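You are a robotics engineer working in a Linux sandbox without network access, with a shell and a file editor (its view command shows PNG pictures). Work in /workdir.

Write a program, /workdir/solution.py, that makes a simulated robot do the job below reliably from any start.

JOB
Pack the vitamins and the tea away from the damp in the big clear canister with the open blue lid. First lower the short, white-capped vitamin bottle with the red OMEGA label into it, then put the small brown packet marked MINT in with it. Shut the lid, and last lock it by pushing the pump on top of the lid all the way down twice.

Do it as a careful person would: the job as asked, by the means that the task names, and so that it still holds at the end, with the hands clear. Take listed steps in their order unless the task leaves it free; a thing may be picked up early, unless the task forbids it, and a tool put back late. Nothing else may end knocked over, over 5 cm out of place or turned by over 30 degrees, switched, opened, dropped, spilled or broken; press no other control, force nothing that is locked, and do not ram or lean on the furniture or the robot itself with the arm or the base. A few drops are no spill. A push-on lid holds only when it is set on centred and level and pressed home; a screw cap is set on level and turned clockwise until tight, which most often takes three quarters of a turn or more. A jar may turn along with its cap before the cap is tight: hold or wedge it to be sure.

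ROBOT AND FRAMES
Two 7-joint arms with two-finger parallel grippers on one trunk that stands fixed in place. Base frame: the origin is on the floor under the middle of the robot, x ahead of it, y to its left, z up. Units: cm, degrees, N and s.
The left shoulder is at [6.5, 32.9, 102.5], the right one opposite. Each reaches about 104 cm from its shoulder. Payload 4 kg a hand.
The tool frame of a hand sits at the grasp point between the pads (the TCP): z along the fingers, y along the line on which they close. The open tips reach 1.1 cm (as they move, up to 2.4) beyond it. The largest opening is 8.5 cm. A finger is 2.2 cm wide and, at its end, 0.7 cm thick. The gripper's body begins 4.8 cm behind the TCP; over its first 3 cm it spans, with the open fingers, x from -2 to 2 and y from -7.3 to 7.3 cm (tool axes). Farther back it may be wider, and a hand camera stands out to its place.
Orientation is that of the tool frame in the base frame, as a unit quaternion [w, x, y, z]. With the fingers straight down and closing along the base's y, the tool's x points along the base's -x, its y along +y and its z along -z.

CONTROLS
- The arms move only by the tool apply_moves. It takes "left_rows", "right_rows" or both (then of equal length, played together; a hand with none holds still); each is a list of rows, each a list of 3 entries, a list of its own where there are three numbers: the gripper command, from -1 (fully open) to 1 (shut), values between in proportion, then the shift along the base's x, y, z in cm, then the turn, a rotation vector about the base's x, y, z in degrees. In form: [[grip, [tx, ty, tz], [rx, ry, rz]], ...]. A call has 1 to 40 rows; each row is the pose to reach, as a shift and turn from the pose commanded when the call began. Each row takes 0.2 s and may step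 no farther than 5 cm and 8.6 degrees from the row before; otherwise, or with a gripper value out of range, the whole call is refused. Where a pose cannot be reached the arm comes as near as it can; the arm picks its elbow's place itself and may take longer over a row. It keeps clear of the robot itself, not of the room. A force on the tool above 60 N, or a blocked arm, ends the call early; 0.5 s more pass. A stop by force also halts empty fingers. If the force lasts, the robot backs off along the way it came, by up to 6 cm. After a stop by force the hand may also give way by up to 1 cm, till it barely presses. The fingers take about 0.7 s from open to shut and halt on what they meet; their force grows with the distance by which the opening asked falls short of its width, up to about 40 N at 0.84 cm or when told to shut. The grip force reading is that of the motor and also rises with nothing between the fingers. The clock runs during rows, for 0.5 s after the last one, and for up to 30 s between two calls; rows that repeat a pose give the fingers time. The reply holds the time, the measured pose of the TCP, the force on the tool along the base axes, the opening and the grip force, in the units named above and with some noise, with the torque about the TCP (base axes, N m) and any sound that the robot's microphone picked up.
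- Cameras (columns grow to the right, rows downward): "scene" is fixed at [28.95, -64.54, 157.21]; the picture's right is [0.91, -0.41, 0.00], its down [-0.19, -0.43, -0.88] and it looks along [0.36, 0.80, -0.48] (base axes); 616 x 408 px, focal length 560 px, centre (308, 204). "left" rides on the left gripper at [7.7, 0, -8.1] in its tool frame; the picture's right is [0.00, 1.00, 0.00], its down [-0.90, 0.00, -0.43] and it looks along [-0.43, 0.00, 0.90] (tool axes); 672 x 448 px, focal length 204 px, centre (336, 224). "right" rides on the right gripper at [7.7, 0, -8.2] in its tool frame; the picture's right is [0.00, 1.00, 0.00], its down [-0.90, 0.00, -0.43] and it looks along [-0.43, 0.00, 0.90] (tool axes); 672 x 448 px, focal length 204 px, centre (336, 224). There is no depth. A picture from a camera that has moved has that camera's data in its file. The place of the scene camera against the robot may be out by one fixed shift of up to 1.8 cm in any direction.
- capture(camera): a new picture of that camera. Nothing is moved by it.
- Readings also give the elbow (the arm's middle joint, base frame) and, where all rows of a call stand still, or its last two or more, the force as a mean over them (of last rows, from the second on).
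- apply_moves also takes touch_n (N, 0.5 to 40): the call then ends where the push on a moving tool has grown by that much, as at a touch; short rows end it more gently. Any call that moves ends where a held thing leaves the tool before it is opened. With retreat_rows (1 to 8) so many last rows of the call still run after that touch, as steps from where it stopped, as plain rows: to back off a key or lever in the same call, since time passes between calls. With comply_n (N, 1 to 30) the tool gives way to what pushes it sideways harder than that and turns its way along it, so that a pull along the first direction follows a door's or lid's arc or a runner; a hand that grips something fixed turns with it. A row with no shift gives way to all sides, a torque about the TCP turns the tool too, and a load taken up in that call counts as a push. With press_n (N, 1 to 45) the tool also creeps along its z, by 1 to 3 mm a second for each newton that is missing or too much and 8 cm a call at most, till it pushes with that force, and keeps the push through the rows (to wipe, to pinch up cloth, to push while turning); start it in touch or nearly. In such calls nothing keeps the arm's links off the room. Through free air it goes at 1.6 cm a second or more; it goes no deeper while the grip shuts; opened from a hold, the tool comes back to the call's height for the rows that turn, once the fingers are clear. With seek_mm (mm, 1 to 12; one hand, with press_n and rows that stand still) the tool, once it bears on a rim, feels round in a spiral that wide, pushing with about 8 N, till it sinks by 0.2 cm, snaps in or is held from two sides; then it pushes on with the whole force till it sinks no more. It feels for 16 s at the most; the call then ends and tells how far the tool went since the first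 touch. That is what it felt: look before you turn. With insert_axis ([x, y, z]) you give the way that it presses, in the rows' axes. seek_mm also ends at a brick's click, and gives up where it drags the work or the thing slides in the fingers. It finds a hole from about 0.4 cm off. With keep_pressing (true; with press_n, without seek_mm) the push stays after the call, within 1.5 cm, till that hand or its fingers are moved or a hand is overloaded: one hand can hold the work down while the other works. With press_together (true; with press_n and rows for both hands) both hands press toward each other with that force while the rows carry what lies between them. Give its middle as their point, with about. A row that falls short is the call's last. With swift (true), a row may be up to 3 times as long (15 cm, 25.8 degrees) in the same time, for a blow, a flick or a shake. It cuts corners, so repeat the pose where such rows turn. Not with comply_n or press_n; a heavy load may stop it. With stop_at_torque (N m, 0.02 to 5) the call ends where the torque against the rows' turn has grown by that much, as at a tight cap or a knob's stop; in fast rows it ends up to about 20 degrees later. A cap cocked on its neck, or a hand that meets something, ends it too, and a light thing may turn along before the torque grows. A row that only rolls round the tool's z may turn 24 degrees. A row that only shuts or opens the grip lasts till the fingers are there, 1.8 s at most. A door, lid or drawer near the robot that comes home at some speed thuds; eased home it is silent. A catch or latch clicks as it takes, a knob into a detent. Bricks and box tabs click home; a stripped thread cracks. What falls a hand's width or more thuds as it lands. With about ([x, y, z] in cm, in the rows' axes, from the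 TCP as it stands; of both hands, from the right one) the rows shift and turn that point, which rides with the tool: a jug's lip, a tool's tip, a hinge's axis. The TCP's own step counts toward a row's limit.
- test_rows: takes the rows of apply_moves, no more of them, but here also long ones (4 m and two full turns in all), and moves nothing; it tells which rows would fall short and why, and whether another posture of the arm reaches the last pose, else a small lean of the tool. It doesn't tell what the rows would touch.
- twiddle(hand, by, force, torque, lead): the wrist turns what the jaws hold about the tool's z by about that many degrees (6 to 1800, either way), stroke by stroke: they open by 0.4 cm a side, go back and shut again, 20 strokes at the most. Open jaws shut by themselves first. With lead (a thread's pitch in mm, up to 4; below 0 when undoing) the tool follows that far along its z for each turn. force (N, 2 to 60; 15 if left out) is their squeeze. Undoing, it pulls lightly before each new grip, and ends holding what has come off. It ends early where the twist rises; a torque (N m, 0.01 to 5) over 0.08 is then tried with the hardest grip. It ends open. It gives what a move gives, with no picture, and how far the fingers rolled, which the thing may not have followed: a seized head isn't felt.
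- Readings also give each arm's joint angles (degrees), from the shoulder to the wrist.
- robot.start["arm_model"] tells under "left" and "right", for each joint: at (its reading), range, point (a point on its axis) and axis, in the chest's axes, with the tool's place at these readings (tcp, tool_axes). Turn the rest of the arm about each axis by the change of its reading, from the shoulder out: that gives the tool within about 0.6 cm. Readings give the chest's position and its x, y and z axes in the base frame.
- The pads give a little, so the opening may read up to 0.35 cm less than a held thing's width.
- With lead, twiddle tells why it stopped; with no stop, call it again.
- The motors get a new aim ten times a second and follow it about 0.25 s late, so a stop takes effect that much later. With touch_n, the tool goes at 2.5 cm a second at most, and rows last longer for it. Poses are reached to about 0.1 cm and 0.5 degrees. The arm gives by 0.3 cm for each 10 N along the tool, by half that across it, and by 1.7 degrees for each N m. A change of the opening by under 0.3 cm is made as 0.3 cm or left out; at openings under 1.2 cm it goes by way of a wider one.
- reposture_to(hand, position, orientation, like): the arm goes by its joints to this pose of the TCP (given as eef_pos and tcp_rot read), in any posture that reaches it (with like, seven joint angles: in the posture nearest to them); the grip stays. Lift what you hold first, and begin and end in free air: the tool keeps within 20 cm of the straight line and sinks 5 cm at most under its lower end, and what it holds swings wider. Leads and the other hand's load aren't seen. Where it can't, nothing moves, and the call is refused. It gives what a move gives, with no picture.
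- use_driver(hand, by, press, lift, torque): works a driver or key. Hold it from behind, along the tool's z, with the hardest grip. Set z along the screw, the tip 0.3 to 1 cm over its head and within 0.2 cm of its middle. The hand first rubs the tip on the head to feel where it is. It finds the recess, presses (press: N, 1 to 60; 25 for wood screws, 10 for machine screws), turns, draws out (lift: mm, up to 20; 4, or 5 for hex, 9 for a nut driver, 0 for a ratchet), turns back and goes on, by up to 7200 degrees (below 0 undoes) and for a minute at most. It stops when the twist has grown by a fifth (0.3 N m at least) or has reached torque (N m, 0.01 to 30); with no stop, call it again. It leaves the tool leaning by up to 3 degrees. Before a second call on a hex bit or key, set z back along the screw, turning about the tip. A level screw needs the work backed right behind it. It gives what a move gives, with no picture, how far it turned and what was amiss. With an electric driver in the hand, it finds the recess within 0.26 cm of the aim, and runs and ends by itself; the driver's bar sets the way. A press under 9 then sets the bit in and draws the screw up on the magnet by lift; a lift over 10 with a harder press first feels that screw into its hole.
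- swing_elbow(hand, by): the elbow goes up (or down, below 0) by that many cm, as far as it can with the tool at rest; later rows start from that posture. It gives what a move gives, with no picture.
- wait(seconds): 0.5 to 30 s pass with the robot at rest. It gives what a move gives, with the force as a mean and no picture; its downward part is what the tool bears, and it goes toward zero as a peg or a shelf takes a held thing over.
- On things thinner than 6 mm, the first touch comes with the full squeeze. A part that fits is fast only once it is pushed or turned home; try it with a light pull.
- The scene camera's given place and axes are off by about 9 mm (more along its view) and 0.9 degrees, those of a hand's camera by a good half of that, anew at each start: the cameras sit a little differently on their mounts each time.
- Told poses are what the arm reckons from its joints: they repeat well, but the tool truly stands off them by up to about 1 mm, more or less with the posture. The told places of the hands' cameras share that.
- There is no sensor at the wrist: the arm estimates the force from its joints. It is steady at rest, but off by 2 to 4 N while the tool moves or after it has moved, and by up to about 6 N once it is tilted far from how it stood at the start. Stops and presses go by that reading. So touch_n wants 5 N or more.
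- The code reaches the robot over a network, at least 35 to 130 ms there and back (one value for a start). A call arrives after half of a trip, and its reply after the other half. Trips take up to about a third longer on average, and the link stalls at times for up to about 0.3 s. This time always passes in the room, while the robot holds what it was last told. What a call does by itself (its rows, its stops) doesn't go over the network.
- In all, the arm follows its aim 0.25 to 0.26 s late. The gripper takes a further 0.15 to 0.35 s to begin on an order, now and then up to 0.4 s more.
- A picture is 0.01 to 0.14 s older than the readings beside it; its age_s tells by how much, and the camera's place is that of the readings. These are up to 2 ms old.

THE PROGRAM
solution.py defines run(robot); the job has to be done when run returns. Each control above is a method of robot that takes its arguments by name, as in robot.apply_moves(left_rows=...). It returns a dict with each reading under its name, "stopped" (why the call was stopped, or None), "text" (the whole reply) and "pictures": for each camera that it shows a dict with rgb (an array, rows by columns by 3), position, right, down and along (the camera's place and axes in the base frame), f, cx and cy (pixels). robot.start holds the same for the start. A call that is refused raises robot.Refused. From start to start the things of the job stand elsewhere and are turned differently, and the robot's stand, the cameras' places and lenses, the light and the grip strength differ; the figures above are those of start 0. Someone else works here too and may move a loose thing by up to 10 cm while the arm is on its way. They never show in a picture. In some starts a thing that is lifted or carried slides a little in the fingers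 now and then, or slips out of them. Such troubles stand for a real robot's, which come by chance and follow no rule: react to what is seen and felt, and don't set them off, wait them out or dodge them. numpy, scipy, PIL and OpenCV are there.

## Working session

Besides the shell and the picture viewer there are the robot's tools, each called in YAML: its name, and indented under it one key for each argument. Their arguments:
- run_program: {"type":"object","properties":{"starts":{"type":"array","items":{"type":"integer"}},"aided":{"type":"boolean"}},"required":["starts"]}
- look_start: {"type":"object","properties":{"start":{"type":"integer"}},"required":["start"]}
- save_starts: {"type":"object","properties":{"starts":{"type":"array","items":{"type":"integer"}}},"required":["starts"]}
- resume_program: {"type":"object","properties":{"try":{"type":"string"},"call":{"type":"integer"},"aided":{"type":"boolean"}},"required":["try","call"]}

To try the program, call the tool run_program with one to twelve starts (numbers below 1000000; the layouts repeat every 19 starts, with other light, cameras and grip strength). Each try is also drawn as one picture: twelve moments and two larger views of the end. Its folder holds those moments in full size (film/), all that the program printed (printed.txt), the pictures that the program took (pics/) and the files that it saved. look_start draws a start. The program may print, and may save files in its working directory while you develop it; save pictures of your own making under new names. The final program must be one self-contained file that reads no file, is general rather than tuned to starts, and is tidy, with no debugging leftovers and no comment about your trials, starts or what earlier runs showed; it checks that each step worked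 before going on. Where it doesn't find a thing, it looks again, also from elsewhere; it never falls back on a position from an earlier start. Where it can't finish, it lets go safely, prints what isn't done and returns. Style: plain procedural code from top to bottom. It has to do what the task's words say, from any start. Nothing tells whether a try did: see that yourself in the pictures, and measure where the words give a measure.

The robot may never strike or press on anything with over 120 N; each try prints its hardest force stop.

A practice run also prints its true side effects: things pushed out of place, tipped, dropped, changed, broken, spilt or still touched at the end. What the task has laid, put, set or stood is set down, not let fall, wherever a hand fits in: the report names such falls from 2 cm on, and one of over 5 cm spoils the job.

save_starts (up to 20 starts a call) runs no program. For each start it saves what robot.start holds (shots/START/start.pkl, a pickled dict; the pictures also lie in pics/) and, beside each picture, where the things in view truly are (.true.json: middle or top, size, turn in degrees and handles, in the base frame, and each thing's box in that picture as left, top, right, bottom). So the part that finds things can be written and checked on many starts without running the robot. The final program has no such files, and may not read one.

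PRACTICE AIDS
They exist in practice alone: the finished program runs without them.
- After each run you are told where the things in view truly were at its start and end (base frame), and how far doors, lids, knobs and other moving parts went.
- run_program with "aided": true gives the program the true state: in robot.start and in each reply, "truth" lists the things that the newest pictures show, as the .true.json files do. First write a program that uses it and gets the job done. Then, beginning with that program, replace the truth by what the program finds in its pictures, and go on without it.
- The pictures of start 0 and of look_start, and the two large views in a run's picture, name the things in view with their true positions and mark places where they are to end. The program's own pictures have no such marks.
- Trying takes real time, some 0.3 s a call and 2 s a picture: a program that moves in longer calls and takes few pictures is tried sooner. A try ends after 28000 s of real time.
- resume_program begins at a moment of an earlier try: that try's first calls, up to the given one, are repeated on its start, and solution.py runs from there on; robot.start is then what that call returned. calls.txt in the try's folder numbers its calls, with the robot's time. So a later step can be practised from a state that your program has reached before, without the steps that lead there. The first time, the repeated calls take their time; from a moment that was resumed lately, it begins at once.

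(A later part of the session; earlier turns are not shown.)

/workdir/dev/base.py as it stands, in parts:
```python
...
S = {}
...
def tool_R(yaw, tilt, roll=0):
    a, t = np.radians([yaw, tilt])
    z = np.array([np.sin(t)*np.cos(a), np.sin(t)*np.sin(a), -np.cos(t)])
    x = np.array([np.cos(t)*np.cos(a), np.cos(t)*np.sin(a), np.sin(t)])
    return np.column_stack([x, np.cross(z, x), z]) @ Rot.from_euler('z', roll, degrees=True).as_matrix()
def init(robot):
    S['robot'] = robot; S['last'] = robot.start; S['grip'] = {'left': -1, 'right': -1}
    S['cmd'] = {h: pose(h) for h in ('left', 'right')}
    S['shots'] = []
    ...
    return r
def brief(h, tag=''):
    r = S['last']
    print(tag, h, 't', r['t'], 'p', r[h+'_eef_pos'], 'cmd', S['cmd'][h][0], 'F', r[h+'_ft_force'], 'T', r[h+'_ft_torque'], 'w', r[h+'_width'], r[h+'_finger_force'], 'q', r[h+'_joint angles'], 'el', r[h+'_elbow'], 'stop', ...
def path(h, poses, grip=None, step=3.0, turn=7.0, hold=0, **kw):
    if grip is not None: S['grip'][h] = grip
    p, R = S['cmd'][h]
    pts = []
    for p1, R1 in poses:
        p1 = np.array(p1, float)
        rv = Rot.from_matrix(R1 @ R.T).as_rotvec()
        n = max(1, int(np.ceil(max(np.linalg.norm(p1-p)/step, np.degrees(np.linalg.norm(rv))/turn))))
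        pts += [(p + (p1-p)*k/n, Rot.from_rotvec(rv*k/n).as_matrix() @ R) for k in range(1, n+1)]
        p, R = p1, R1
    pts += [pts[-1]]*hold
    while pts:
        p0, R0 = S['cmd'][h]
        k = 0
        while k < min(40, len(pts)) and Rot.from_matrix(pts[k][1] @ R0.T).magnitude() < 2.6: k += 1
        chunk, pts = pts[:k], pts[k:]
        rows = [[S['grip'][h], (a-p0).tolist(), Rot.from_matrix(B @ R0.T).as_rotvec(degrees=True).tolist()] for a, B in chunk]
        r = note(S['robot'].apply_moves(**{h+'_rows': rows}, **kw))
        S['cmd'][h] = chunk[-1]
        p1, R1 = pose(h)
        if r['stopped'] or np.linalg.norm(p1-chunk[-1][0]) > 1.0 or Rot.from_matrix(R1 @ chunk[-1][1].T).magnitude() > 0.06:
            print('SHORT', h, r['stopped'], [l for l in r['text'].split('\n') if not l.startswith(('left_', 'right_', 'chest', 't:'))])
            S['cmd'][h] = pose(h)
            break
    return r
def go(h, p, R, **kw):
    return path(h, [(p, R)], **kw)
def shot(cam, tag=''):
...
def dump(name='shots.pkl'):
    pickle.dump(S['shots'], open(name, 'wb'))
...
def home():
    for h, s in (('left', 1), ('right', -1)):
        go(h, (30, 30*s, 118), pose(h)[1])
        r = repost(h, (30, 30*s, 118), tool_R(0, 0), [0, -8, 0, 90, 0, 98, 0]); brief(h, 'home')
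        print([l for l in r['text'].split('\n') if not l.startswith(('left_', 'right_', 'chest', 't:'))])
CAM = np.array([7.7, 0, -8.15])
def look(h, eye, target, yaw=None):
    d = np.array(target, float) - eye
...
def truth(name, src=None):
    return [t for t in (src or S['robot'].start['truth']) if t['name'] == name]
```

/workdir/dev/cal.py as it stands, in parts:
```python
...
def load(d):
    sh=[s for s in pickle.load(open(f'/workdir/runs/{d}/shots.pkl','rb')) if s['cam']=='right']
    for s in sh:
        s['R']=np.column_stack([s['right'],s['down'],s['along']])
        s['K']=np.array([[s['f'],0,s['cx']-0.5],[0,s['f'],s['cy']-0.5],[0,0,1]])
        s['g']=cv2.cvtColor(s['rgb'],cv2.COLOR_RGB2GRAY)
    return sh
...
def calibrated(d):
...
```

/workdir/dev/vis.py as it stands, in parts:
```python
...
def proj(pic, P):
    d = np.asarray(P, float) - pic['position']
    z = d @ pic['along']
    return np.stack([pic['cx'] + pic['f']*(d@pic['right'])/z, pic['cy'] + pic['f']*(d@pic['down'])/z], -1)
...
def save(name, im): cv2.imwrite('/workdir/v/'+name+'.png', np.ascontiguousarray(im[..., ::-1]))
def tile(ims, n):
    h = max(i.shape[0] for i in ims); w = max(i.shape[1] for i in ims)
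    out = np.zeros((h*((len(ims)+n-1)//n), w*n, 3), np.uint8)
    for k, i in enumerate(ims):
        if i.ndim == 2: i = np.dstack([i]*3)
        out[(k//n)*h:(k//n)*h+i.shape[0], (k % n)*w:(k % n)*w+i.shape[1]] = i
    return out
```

View /workdir/v/a.png

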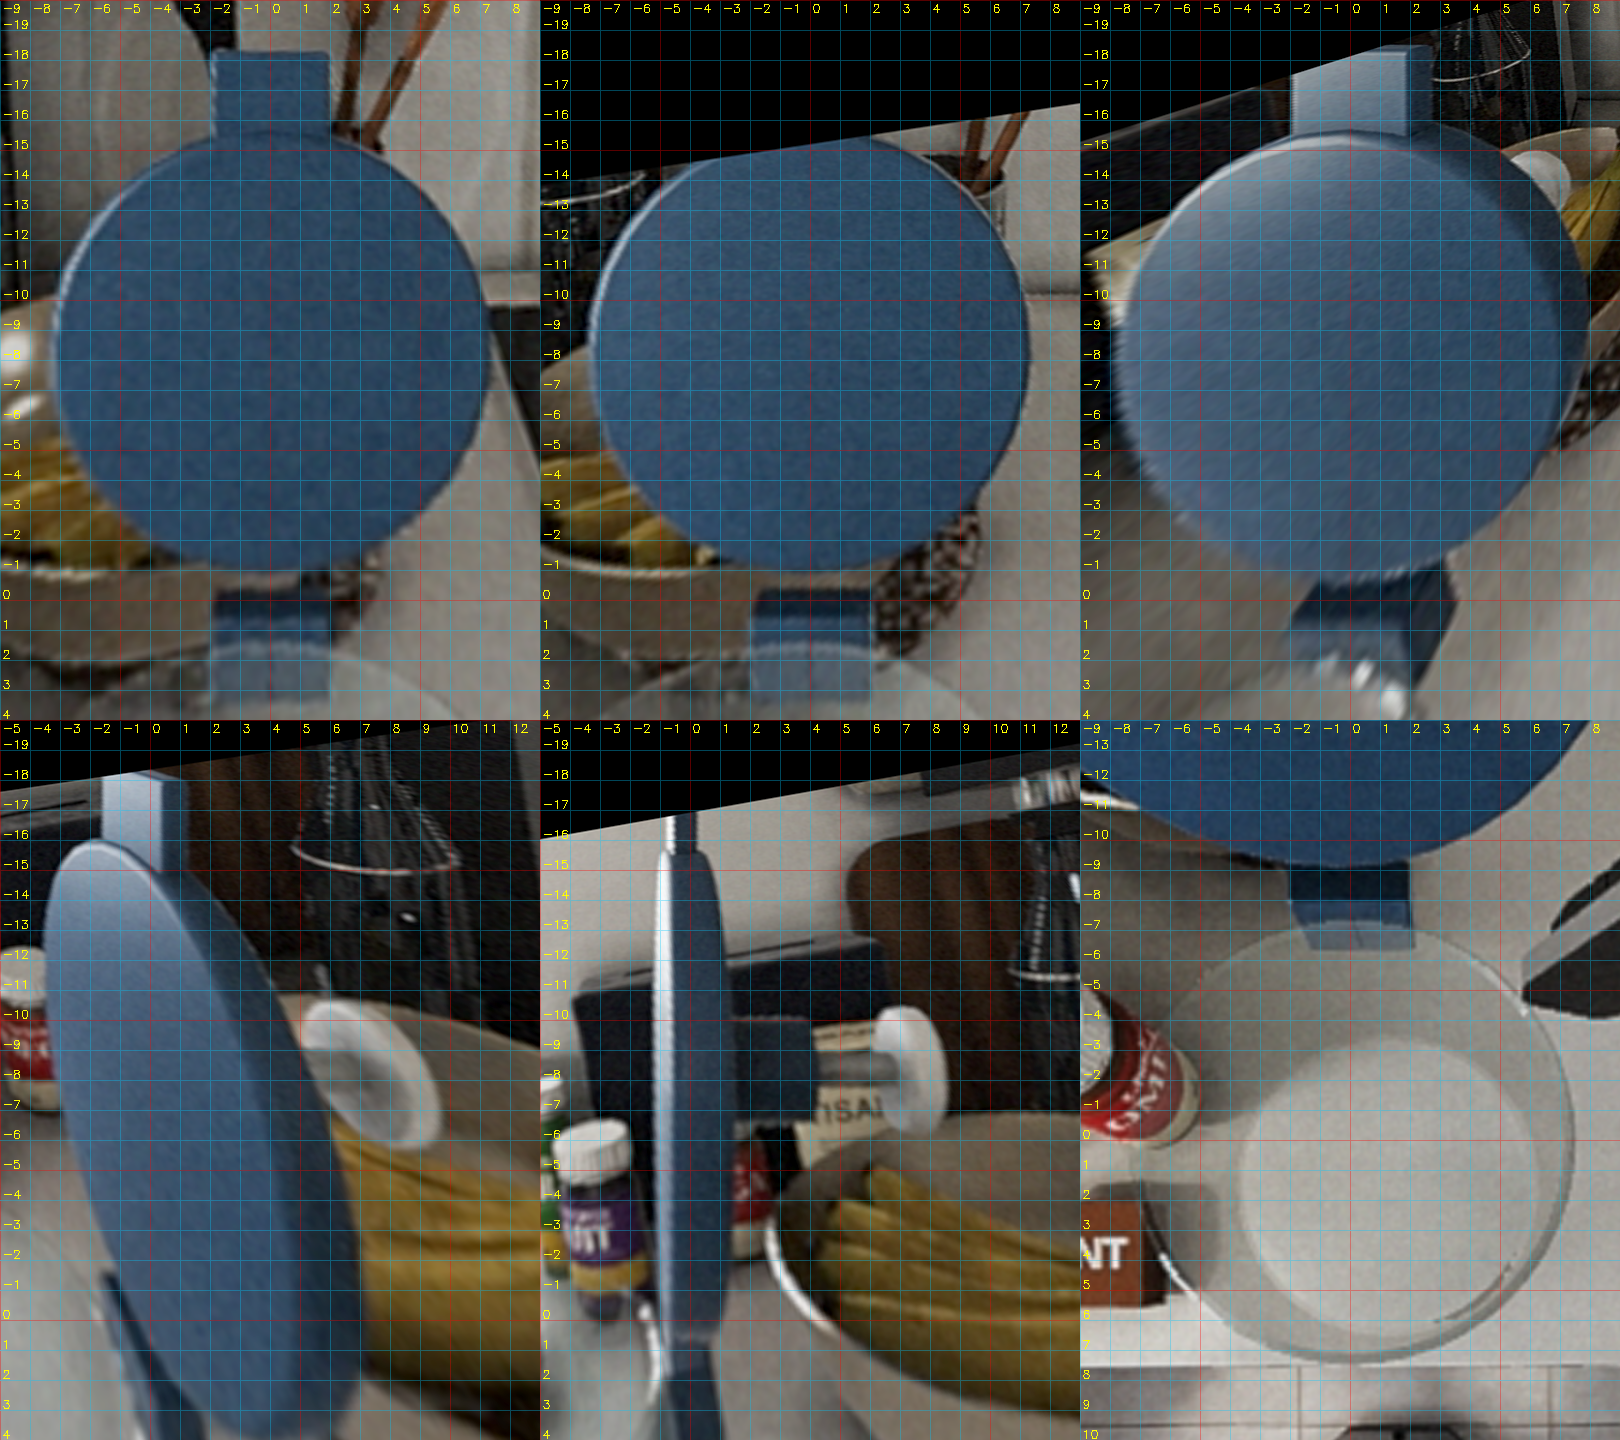

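```bash
cd /workdir; cat > /tmp/a.py <<'E'
import sys; sys.path.insert(0,'/workdir/dev')
from cal import *
ims=[]
for s,C in ((0,(64.5,-3)),(11,(59.5,-8)),(22,(59.5,-3)),(30,(59.5,-8)),(10,(59.5,-13))):
    sh=calibrated(f'007_start{s}')
    for k in (2,3,4,5,6):
        c=proj(sh[k],np.array([C[0]+4,C[1]+19,97]))
        ims.append(cv2.resize(cv2.getRectSubPix(sh[k]['rgb'],(220,180),tuple(c)),None,fx=1.7,fy=1.7,interpolation=cv2.INTER_CUBIC))
save('a',tile(ims,5))
E
python3 /tmp/a.py
```

```text
(no output)
```

View /workdir/v/a.png

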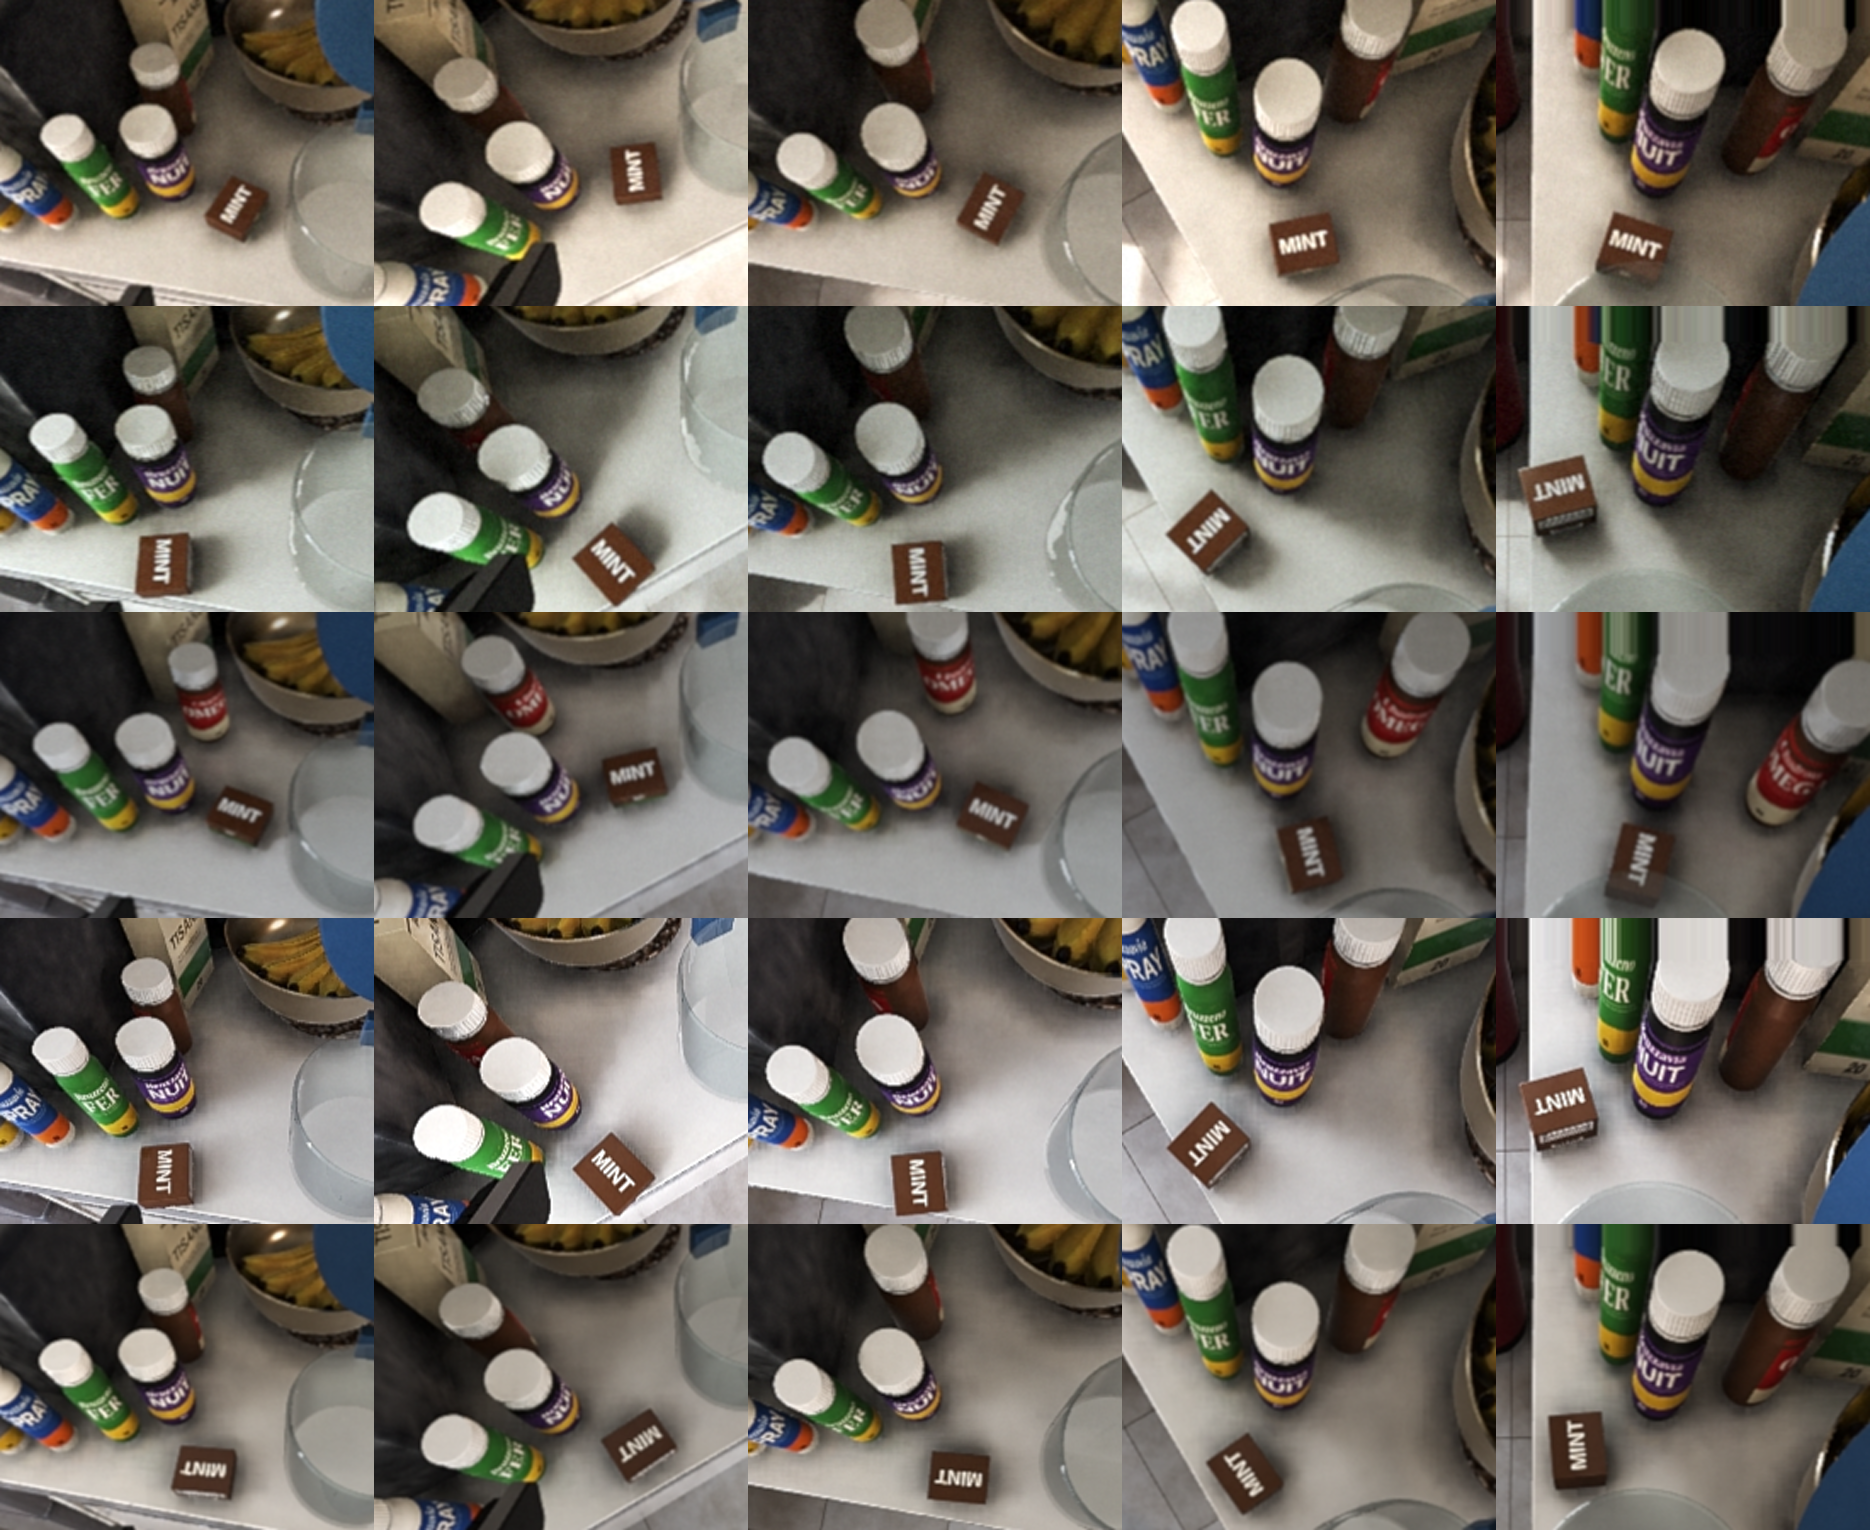

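```bash
cd /workdir; python3 - <<'E'
s=open('dev/base.py').read()
s=s.replace("""def brief(h, tag=''):
    r = S['last']
    print(tag, h, 't', r['t'], 'p', r[h+'_eef_pos'], 'cmd', S['cmd'][h][0], 'F', r[h+'_ft_force'], 'T', r[h+'_ft_torque'], 'w', r[h+'_width'], r[h+'_finger_force'], 'q', r[h+'_joint angles'], 'el', r[h+'_elbow'], 'stop', r['stopped'])""",
"""def log(*a):
    print(*a, file=open('log.txt', 'a'))
def brief(h, tag=''):
    r = S['last']
    tr = [(t['name'][-4:], t.get('now', t.get('top'))) for t in r.get('truth', []) if t['name'].startswith('vacuum') and ('now' in t or 'top' in t)]
    log(tag, r['t'], r[h+'_eef_pos'], 'F', r[h+'_ft_force'], 'w', r[h+'_width'], r[h+'_finger_force'], 'q', np.round(r[h+'_joint angles']).astype(int), tr, (r['stopped'] or '')[:60], [l for l in r['text'].split('\\n') if not l.startswith(('left', 'right_', 'right jo', 'chest', 't:', 'stopped'))])""")
s=s.replace("print('SHORT'","log('SHORT'").replace("""        print([l for l in r['text'].split('\\n') if not l.startswith(('left_', 'right_', 'chest', 't:'))])\n""","")
open('dev/base.py','w').write(s)
E
cat > dev/e4.py <<'E'
def run(robot):
    init(robot)
    C = np.array(truth('vacuum canister')[0]['top']); C[2] = 0
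    home()
    h = 'right'
    piv = C + (8.4, 0, 103)
    def lid(a, back=0, psi=None):
        if psi is None: psi = np.interp(a, [40, 100], [90, 72])
        u = np.array([-np.cos(np.radians(a)), 0, np.sin(np.radians(a))])
        z = np.array([np.cos(np.radians(psi)), np.sin(np.radians(psi)), 0])
        x = u - z*(u@z); x /= np.linalg.norm(x)
        n = np.array([u[2], 0, -u[0]])
        return piv + 17.4*u - 0.2*n + z*(-1.3-back), np.column_stack([x, np.cross(z, x), z])
    path(h, [((45, -25, 125), tool_R(40, 50)), lid(100, 8)], grip=0.3); brief(h); shot(h); shot('scene')
    go(h, *lid(100), hold=2); brief(h); shot(h)
    for a in (90, 80, 70, 60, 50):
        path(h, [lid(a+5), lid(a)], hold=2, step=1); brief(h, a)
    go(h, *lid(50), hold=5, grip=-0.3); brief(h, 'opened'); shot(h)
    go(h, *lid(50), hold=5, grip=0.3); brief(h, 'shut')
    for a in (40, 30, 20, 10, 5, 2, 0, -2):
        path(h, [lid(a+2), lid(a)], hold=2, step=1); brief(h, a)
    shot(h); shot('scene')
    go(h, *lid(-2, 8), hold=2); brief(h, 'out')
    R = tool_R(30, 20)
    path(h, [(C + (-12, -12, 120), tool_R(50, 50)), (C + (-5, -3, 122), R)], grip=1, hold=3); shot(h)
    tip = np.array([0, 0, 0]) - R[:, 2]*2.4 + R[:, 0]*1.0
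    for z in np.arange(112, 106.9, -0.4):
        go(h, C + (0, 0, z) + tip, R, hold=2, touch_n=40); brief(h, 'z %.1f' % z)
        if S['last']['stopped']: break
    shot('scene')
    go(h, C + (0, 0, 113) + tip, R, hold=2); brief(h, 'up')
    go(h, C + (0, 0, 106) + tip, R, touch_n=35, step=0.3); brief(h, 'down')
    go(h, C + (0, 0, 113) + tip, R, hold=2); brief(h, 'up')
    go(h, C + (-10, -5, 120) + tip, R, hold=2); brief(h, 'up'); shot(h)
    dump()
E
cat dev/base.py dev/e4.py > solution.py
```

```text
(no output)
```

run_program:
  starts: [5]
  aided: true

```text
start 5: the program ran to its end; ended at 72 s after 41 calls; force stops 0; side effects: canister tipped; canister was pushed out of place; picture: runs/008_start5/film.png
truly, at the start (base frame, cm): vitamin bottle middle [78.8, 17.2, 96.2], turned -40.0 degrees; vacuum canister top [64.5, -3.0, 91.5], turned -90.0 degrees; mint packet middle [58.4, 14.2, 92.2], turned 173.0 degrees; vacuum canister lid middle [74.5, -3.0, 111.5], turned to 100.0 degrees (shut 0.0, open 100.0); vacuum canister pump middle [81.6, -3.0, 110.0], slid to -0.0 (shut 0.0, open 2.5); vitamin bottle middle [60.2, 35.5, 97.5], turned -40.0 degrees; throat spray bottle middle [61.5, 30.0, 98.2], turned -40.0 degrees; fridge magnet middle [54.1, 55.5, 105.0], turned -90.0 degrees; fridge magnet middle [54.1, 58.0, 120.6], turned -90.0 degrees; vitamin bottle middle [64.0, 23.5, 97.7], turned -40.0 degrees; fridge magnet middle [54.1, 61.1, 115.4], turned -90.0 degrees; hob power key middle [65.1, -34.8, 91.6], slid to -0.0 (shut 0.0, open 0.2); fridge magnet middle [54.1, 63.6, 105.0], turned -90.0 degrees; hob minus key middle [65.1, -38.8, 91.6], slid to -0.0 (shut 0.0, open 0.2); fridge magnet middle [54.1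, 53.8, 89.0], turned -90.0 degrees; hob plus key middle [65.1, -42.8, 91.6], slid to -0.0 (shut 0.0, open 0.2)
truly, at the end (base frame, cm): vitamin bottle middle [78.8, 17.2, 96.2], turned -40.0 degrees; vacuum canister top [45.6, -9.0, 7.5], turned -26.0 degrees; mint packet middle [58.4, 14.2, 92.2], turned 173.0 degrees; vacuum canister lid middle [54.1, 8.2, 7.0], turned to 57.1 degrees (shut 0.0, open 100.0); vitamin bottle middle [60.2, 35.5, 97.5], turned -40.0 degrees; fridge magnet middle [54.1, 58.0, 120.6], turned -90.0 degrees; throat spray bottle middle [61.5, 30.0, 98.2], turned -40.0 degrees; fridge magnet middle [54.1, 55.5, 105.0], turned -90.0 degrees; vitamin bottle middle [67.8, 18.5, 96.5], turned -40.0 degrees; fridge magnet middle [54.1, 61.1, 115.4], turned -90.0 degrees; vitamin bottle middle [64.0, 23.5, 97.7], turned -40.0 degrees; hob power key middle [65.1, -34.8, 91.6], slid to -0.0 (shut 0.0, open 0.2); fridge magnet middle [54.1, 64.9, 121.2], turned -90.0 degrees; fridge magnet middle [54.1, 63.6, 105.0], turned -90.0 degrees; bunch of bananas middle [88.5, 3.9, 96.6], turned -27.0 degrees; fridge magnet middle [54.1, 53.8, 89.0], turned -90.0 degrees
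truly, parts that move: vacuum canister lid turns from 0 (shut) to 100 (open) degrees: 100 at the start, -0 to 100 on the way, 57.1 at the end; vacuum canister pump slides from 0 (shut) to 25 (open) mm: -0 at the start, -0 to -0 on the way, -0 at the end; hob power key slides from 0 (shut) to 2 (open) mm: -0 at the start, -0 to -0 on the way, -0 at the end; hob minus key slides from 0 (shut) to 2 (open) mm: -0 at the start, -0 to -0 on the way, -0 at the end; hob plus key slides from 0 (shut) to 2 (open) mm: -0 at the start, -0 to -0 on the way, -0 at the end; hob one zone key slides from 0 (shut) to 2 (open) mm: -0 at the start, -0 to -0 on the way, -0 at the end; soda maker seal slides from 0 (shut) to 12 (open) mm: 0 at the start, 0 to 0 on the way, 0 at the end; soda maker button slides from 0 (shut) to 8 (open) mm: -0 at the start, -0 to -0 on the way, -0 at the end
```

```bash
cd /workdir; d=$(ls -d runs/*_start5 | tail -1); echo $d; cut -c1-330 $d/log.txt; python3 - <<E
import sys; sys.path.insert(0,'/workdir/dev')
from vis import *
sh=pickle.load(open('$d/shots.pkl','rb'))
save('a',tile([s['rgb'] for s in sh],3))
E
```

```text
runs/008_start5
home 9.4 [30.03, 29.97, 118.02] F [-0.2, 1.7, -0.4] w 8.51 0.1 q [ 2 -9 -4 90 -1 99 -6] [('ster', [64.5, -3.0, 91.5]), (' lid', 100.0), ('pump', -0.0)]  []
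home 18.8 [29.96, -30.02, 118.0] F [-0.2, -1.2, 1.6] w 8.51 0.1 q [ 1 -9 -4 90 -1 99 -5] [('ster', [64.5, -3.0, 91.5]), (' lid', 100.0), ('pump', -0.0)]  []
 23.8 [72.88, -11.8, 120.15] F [1.9, -1.4, 2.1] w 3.04 0.1 q [   3   45   23   71 -106   92  103] [('ster', [64.5, -3.0, 91.5]), (' lid', 100.0), ('pump', -0.0)]  []
 25.6 [75.34, -4.17, 120.19] F [1.9, -1.5, 0.5] w 3.04 0.1 q [  10   47   22   66 -109   84  100] [('ster', [64.5, -3.0, 91.5]), (' lid', 100.0), ('pump', -0.0)]  []
90 27.4 [72.37, -4.23, 120.42] F [4.4, -0.5, 0.9] w 3.04 0.1 q [  10   45   22   69 -108   88  111] [('ster', [64.5, -3.0, 91.5]), (' lid', 91.9), ('pump', -0.0)]  []
80 29.2 [69.42, -4.25, 120.08] F [3.7, -1.8, 0.6] w 3.04 0.1 q [  10   44   22   73 -106   91  123] [('ster', [64.5, -3.0, 91.5]), (' lid', 82.3), ('pump', -0.0)]  []
70 31.0 [66.63, -4.24, 119.31] F [3.5, -3.0, 1.1] w 3.04 0.0 q [  11   43   24   77 -105   95  136] [('ster', [64.5, -3.0, 91.5]), (' lid', 72.4), ('pump', -0.0)]  []
60 32.8 [63.91, -4.28, 117.97] F [4.3, -3.1, 1.5] w 3.04 0.2 q [  11   42   24   81 -104   99  149] [('ster', [64.5, -3.0, 91.5]), (' lid', 56.7), ('pump', -0.0)]  []
50 34.6 [61.52, -4.24, 116.2] F [2.4, -3.2, 1.1] w 3.04 0.3 q [  11   43   24   84 -102  102  163] [('ster', [64.5, -3.0, 91.5]), (' lid', 46.4), ('pump', -0.0)]  []
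opened 37.0 [61.52, -4.24, 116.19] F [3.0, -3.1, 0.9] w 5.57 0.0 q [  11   43   24   84 -101  102  163] [('ster', [64.5, -3.0, 91.5]), (' lid', 42.4), ('pump', -0.0)]  []
shut 39.4 [61.51, -4.24, 116.18] F [2.8, -3.0, 1.1] w 2.94 0.4 q [  11   43   24   84 -101  102  163] [('ster', [64.5, -3.0, 91.5]), (' lid', 46.5), ('pump', -0.0)]  []
40 41.2 [59.48, -4.26, 113.98] F [3.2, -2.0, 1.2] w 2.94 0.4 q [  19   47   37   86 -106  112  175] [('ster', [64.5, -3.0, 91.5]), (' lid', 36.2), ('pump', -0.0)]  []
SHORT right None ['right hand out of reach, approached as far as the arm can: row 1 (row 1: joint 6, 7 at its end (1 is at the shoulder); short by 0.4 cm and 1.0 degrees)', "right joints allow a turn about the tool's z of: [350.0, 0.0]"]
30 42.0 [59.26, -4.33, 113.72] F [3.5, -2.3, 1.5] w 2.94 1.0 q [  23   49   46   87 -111  117  176] [('ster', [64.5, -3.0, 91.5]), (' lid', 35.1), ('pump', -0.0)]  ['right hand out of reach, approached as far as the arm can: row 1 (row 1: joint 6, 7 at its end (1 is at the shoulder); short by 0.4 cm and 1.0 degrees)']
SHORT right None ['right hand out of reach, approached as far as the arm can: row 1 (row 1: joint 6, 7 at its end (1 is at the shoulder); short by 0.9 cm and 3.0 degrees)', "right joints allow a turn about the tool's z of: [350.0, 0.0]"]
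20 42.8 [59.3, -4.23, 113.68] F [3.1, -2.3, 1.4] w 2.94 0.5 q [  23   49   45   87 -111  117  175] [('ster', [64.5, -3.0, 91.5]), (' lid', 35.0), ('pump', -0.0)]  ['right hand out of reach, approached as far as the arm can: row 1 (row 1: joint 6, 7 at its end (1 is at the shoulder); short by 0.9 cm and 3.0 degrees)']
SHORT right None ['right hand out of reach, approached as far as the arm can: row 1 (row 1: joint 6, 7 at its end (1 is at the shoulder); short by 0.9 cm and 3.0 degrees)', "right joints allow a turn about the tool's z of: [350.0, 0.0]"]
10 43.5 [59.32, -4.16, 113.66] F [2.9, -1.9, 1.8] w 2.94 0.4 q [  23   49   45   87 -111  117  176] [('ster', [64.5, -3.0, 91.5]), (' lid', 34.9), ('pump', -0.0)]  ['right hand out of reach, approached as far as the arm can: row 1 (row 1: joint 6, 7 at its end (1 is at the shoulder); short by 0.9 cm and 3.0 degrees)']
SHORT right None ['right hand out of reach, approached as far as the arm can: row 1 (row 1: joint 6, 7 at its end (1 is at the shoulder); short by 0.9 cm and 3.0 degrees)', "right joints allow a turn about the tool's z of: [350.0, 0.0]"]
5 44.3 [59.38, -4.14, 113.59] F [2.4, -1.8, 1.5] w 2.94 0.6 q [  23   49   45   87 -111  117  176] [('ster', [64.5, -3.0, 91.5]), (' lid', 35.0), ('pump', -0.0)]  ['right hand out of reach, approached as far as the arm can: row 1 (row 1: joint 6, 7 at its end (1 is at the shoulder); short by 0.9 cm and 3.0 degrees)']
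SHORT right None ['right hand out of reach, approached as far as the arm can: row 1 (row 1: joint 6, 7 at its end (1 is at the shoulder); short by 0.9 cm and 3.0 degrees)', "right joints allow a turn about the tool's z of: [350.0, 0.0]"]
2 45.1 [59.41, -4.08, 113.59] F [2.5, -2.0, 1.4] w 2.94 0.1 q [  23   49   45   86 -111  117  176] [('ster', [64.5, -3.0, 91.5]), (' lid', 34.9), ('pump', -0.0)]  ['right hand out of reach, approached as far as the arm can: row 1 (row 1: joint 6, 7 at its end (1 is at the shoulder); short by 0.9 cm and 3.0 degrees)']
SHORT right None ['right hand out of reach, approached as far as the arm can: row 1 (row 1: joint 6, 7 at its end (1 is at the shoulder); short by 1.0 cm and 3.0 degrees)', "right joints allow a turn about the tool's z of: [350.0, 0.0]"]
0 45.9 [59.49, -4.09, 113.55] F [2.7, -1.4, 1.1] w 2.94 0.3 q [  23   49   46   86 -111  117  176] [('ster', [64.5, -3.0, 91.5]), (' lid', 34.9), ('pump', -0.0)]  ['right hand out of reach, approached as far as the arm can: row 1 (row 1: joint 6, 7 at its end (1 is at the shoulder); short by 1.0 cm and 3.0 degrees)']
SHORT right None ['right hand out of reach, approached as far as the arm can: row 1 (row 1: joint 6, 7 at its end (1 is at the shoulder); short by 1.0 cm and 3.0 degrees)', "right joints allow a turn about the tool's z of: [350.0, 0.0]"]
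-2 46.7 [59.54, -4.02, 113.56] F [2.2, -1.9, 1.0] w 2.94 0.7 q [  23   49   46   86 -111  117  176] [('ster', [64.5, -3.0, 91.5]), (' lid', 35.0), ('pump', -0.0)]  ['right hand out of reach, approached as far as the arm can: row 1 (row 1: joint 6, 7 at its end (1 is at the shoulder); short by 1.0 cm and 3.0 degrees)']
SHORT right None ['right hand out of reach, approached as far as the arm can: row 1 (row 1: joint 6, 7 at its end (1 is at the shoulder); short by 2.4 cm and 7.0 degrees)', "right joints allow a turn about the tool's z of: [350.0, 0.0]"]
out 47.6 [59.54, -4.01, 113.54] F [2.2, -1.6, 1.0] w 2.94 0.5 q [  23   49   46   86 -111  117  176] [(' lid', 35.0), ('pump', -0.0), (' key', -0.0)]  ['right hand out of reach, approached as far as the arm can: row 1 (row 1: joint 6, 7 at its end (1 is at the shoulder); short by 2.4 cm and 7.0 degrees)']
z 112.0 57.6 [64.63, -2.95, 114.66] F [1.7, -1.6, 2.8] w 1.41 24.3 q [ 42  38  44  42 -33  87  17] [('ster', [55.9, -10.6, 96.4]), (' lid', 20.6), ('pump', -0.0), (' key', -0.0)]  []
z 111.6 58.8 [64.66, -3.01, 114.23] F [2.7, -0.7, 2.2] w 1.41 24.1 q [ 43  38  44  44 -32  86  17] [('ster', [56.0, -10.6, 96.5]), (' lid', 18.3), ('pump', -0.0), (' key', -0.0)]  []
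z 111.2 60.0 [64.66, -2.94, 113.9] F [2.4, -1.5, 3.0] w 1.41 23.8 q [ 44  39  47  44 -34  86  18] [('ster', [56.1, -10.5, 96.6]), (' lid', 16.5), ('pump', -0.0), (' key', -0.0)]  []
z 110.8 61.2 [64.6, -2.99, 113.44] F [2.6, -1.2, 3.0] w 1.34 23.7 q [ 44  38  47  46 -34  85  18] [('ster', [56.2, -10.5, 96.7]), (' lid', 13.9), ('pump', -0.0), (' key', -0.0)]  []
SHORT right stopped in row 3 (right hand): the held thing left the tool; the commanded pose is now the measured one ["right joints allow a turn about the tool's z of: [200.0, -170.0]", 'heard: thud', 'stopped in row 3 (right hand): the held thing left the tool; the commanded pose is now the measured one']
z 110.4 62.0 [64.59, -2.93, 113.0] F [2.0, -0.5, 2.1] w 0.0 20.0 q [ 44  38  46  47 -34  84  18] [('ster', [55.1, -12.3, 96.1]), (' lid', -0.0), ('pump', -0.0), (' key', -0.0)] stopped in row 3 (right hand): the held thing left the tool; ['heard: thud']
up 63.2 [64.58, -2.96, 115.66] F [1.4, -0.4, 0.7] w 0.0 19.2 q [ 42  39  46  40 -34  89  16] [('ster', [45.9, -6.7, 11.2]), (' lid', 31.1), ('pump', -0.0)]  ['heard: thud, thud']
down 68.6 [64.57, -2.96, 108.63] F [1.4, 0.2, 1.2] w 0.0 19.1 q [ 46  38  45  56 -33  76  21] [('ster', [45.6, -9.0, 7.5]), (' lid', 57.1), ('pump', -0.0)]  []
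up 70.2 [64.54, -3.03, 115.53] F [0.2, 0.3, 0.7] w 0.0 19.7 q [ 42  39  46  40 -34  89  17] [('ster', [45.6, -9.0, 7.5]), (' lid', 57.1), ('pump', -0.0)]  []
up 72.2 [54.57, -8.0, 122.62] F [1.9, -1.0, 0.4] w 0.0 19.3 q [ 53  22  49  54 -23  91  16] [('ster', [45.6, -9.0, 7.5]), (' lid', 57.1), ('pump', -0.0)]  []
```

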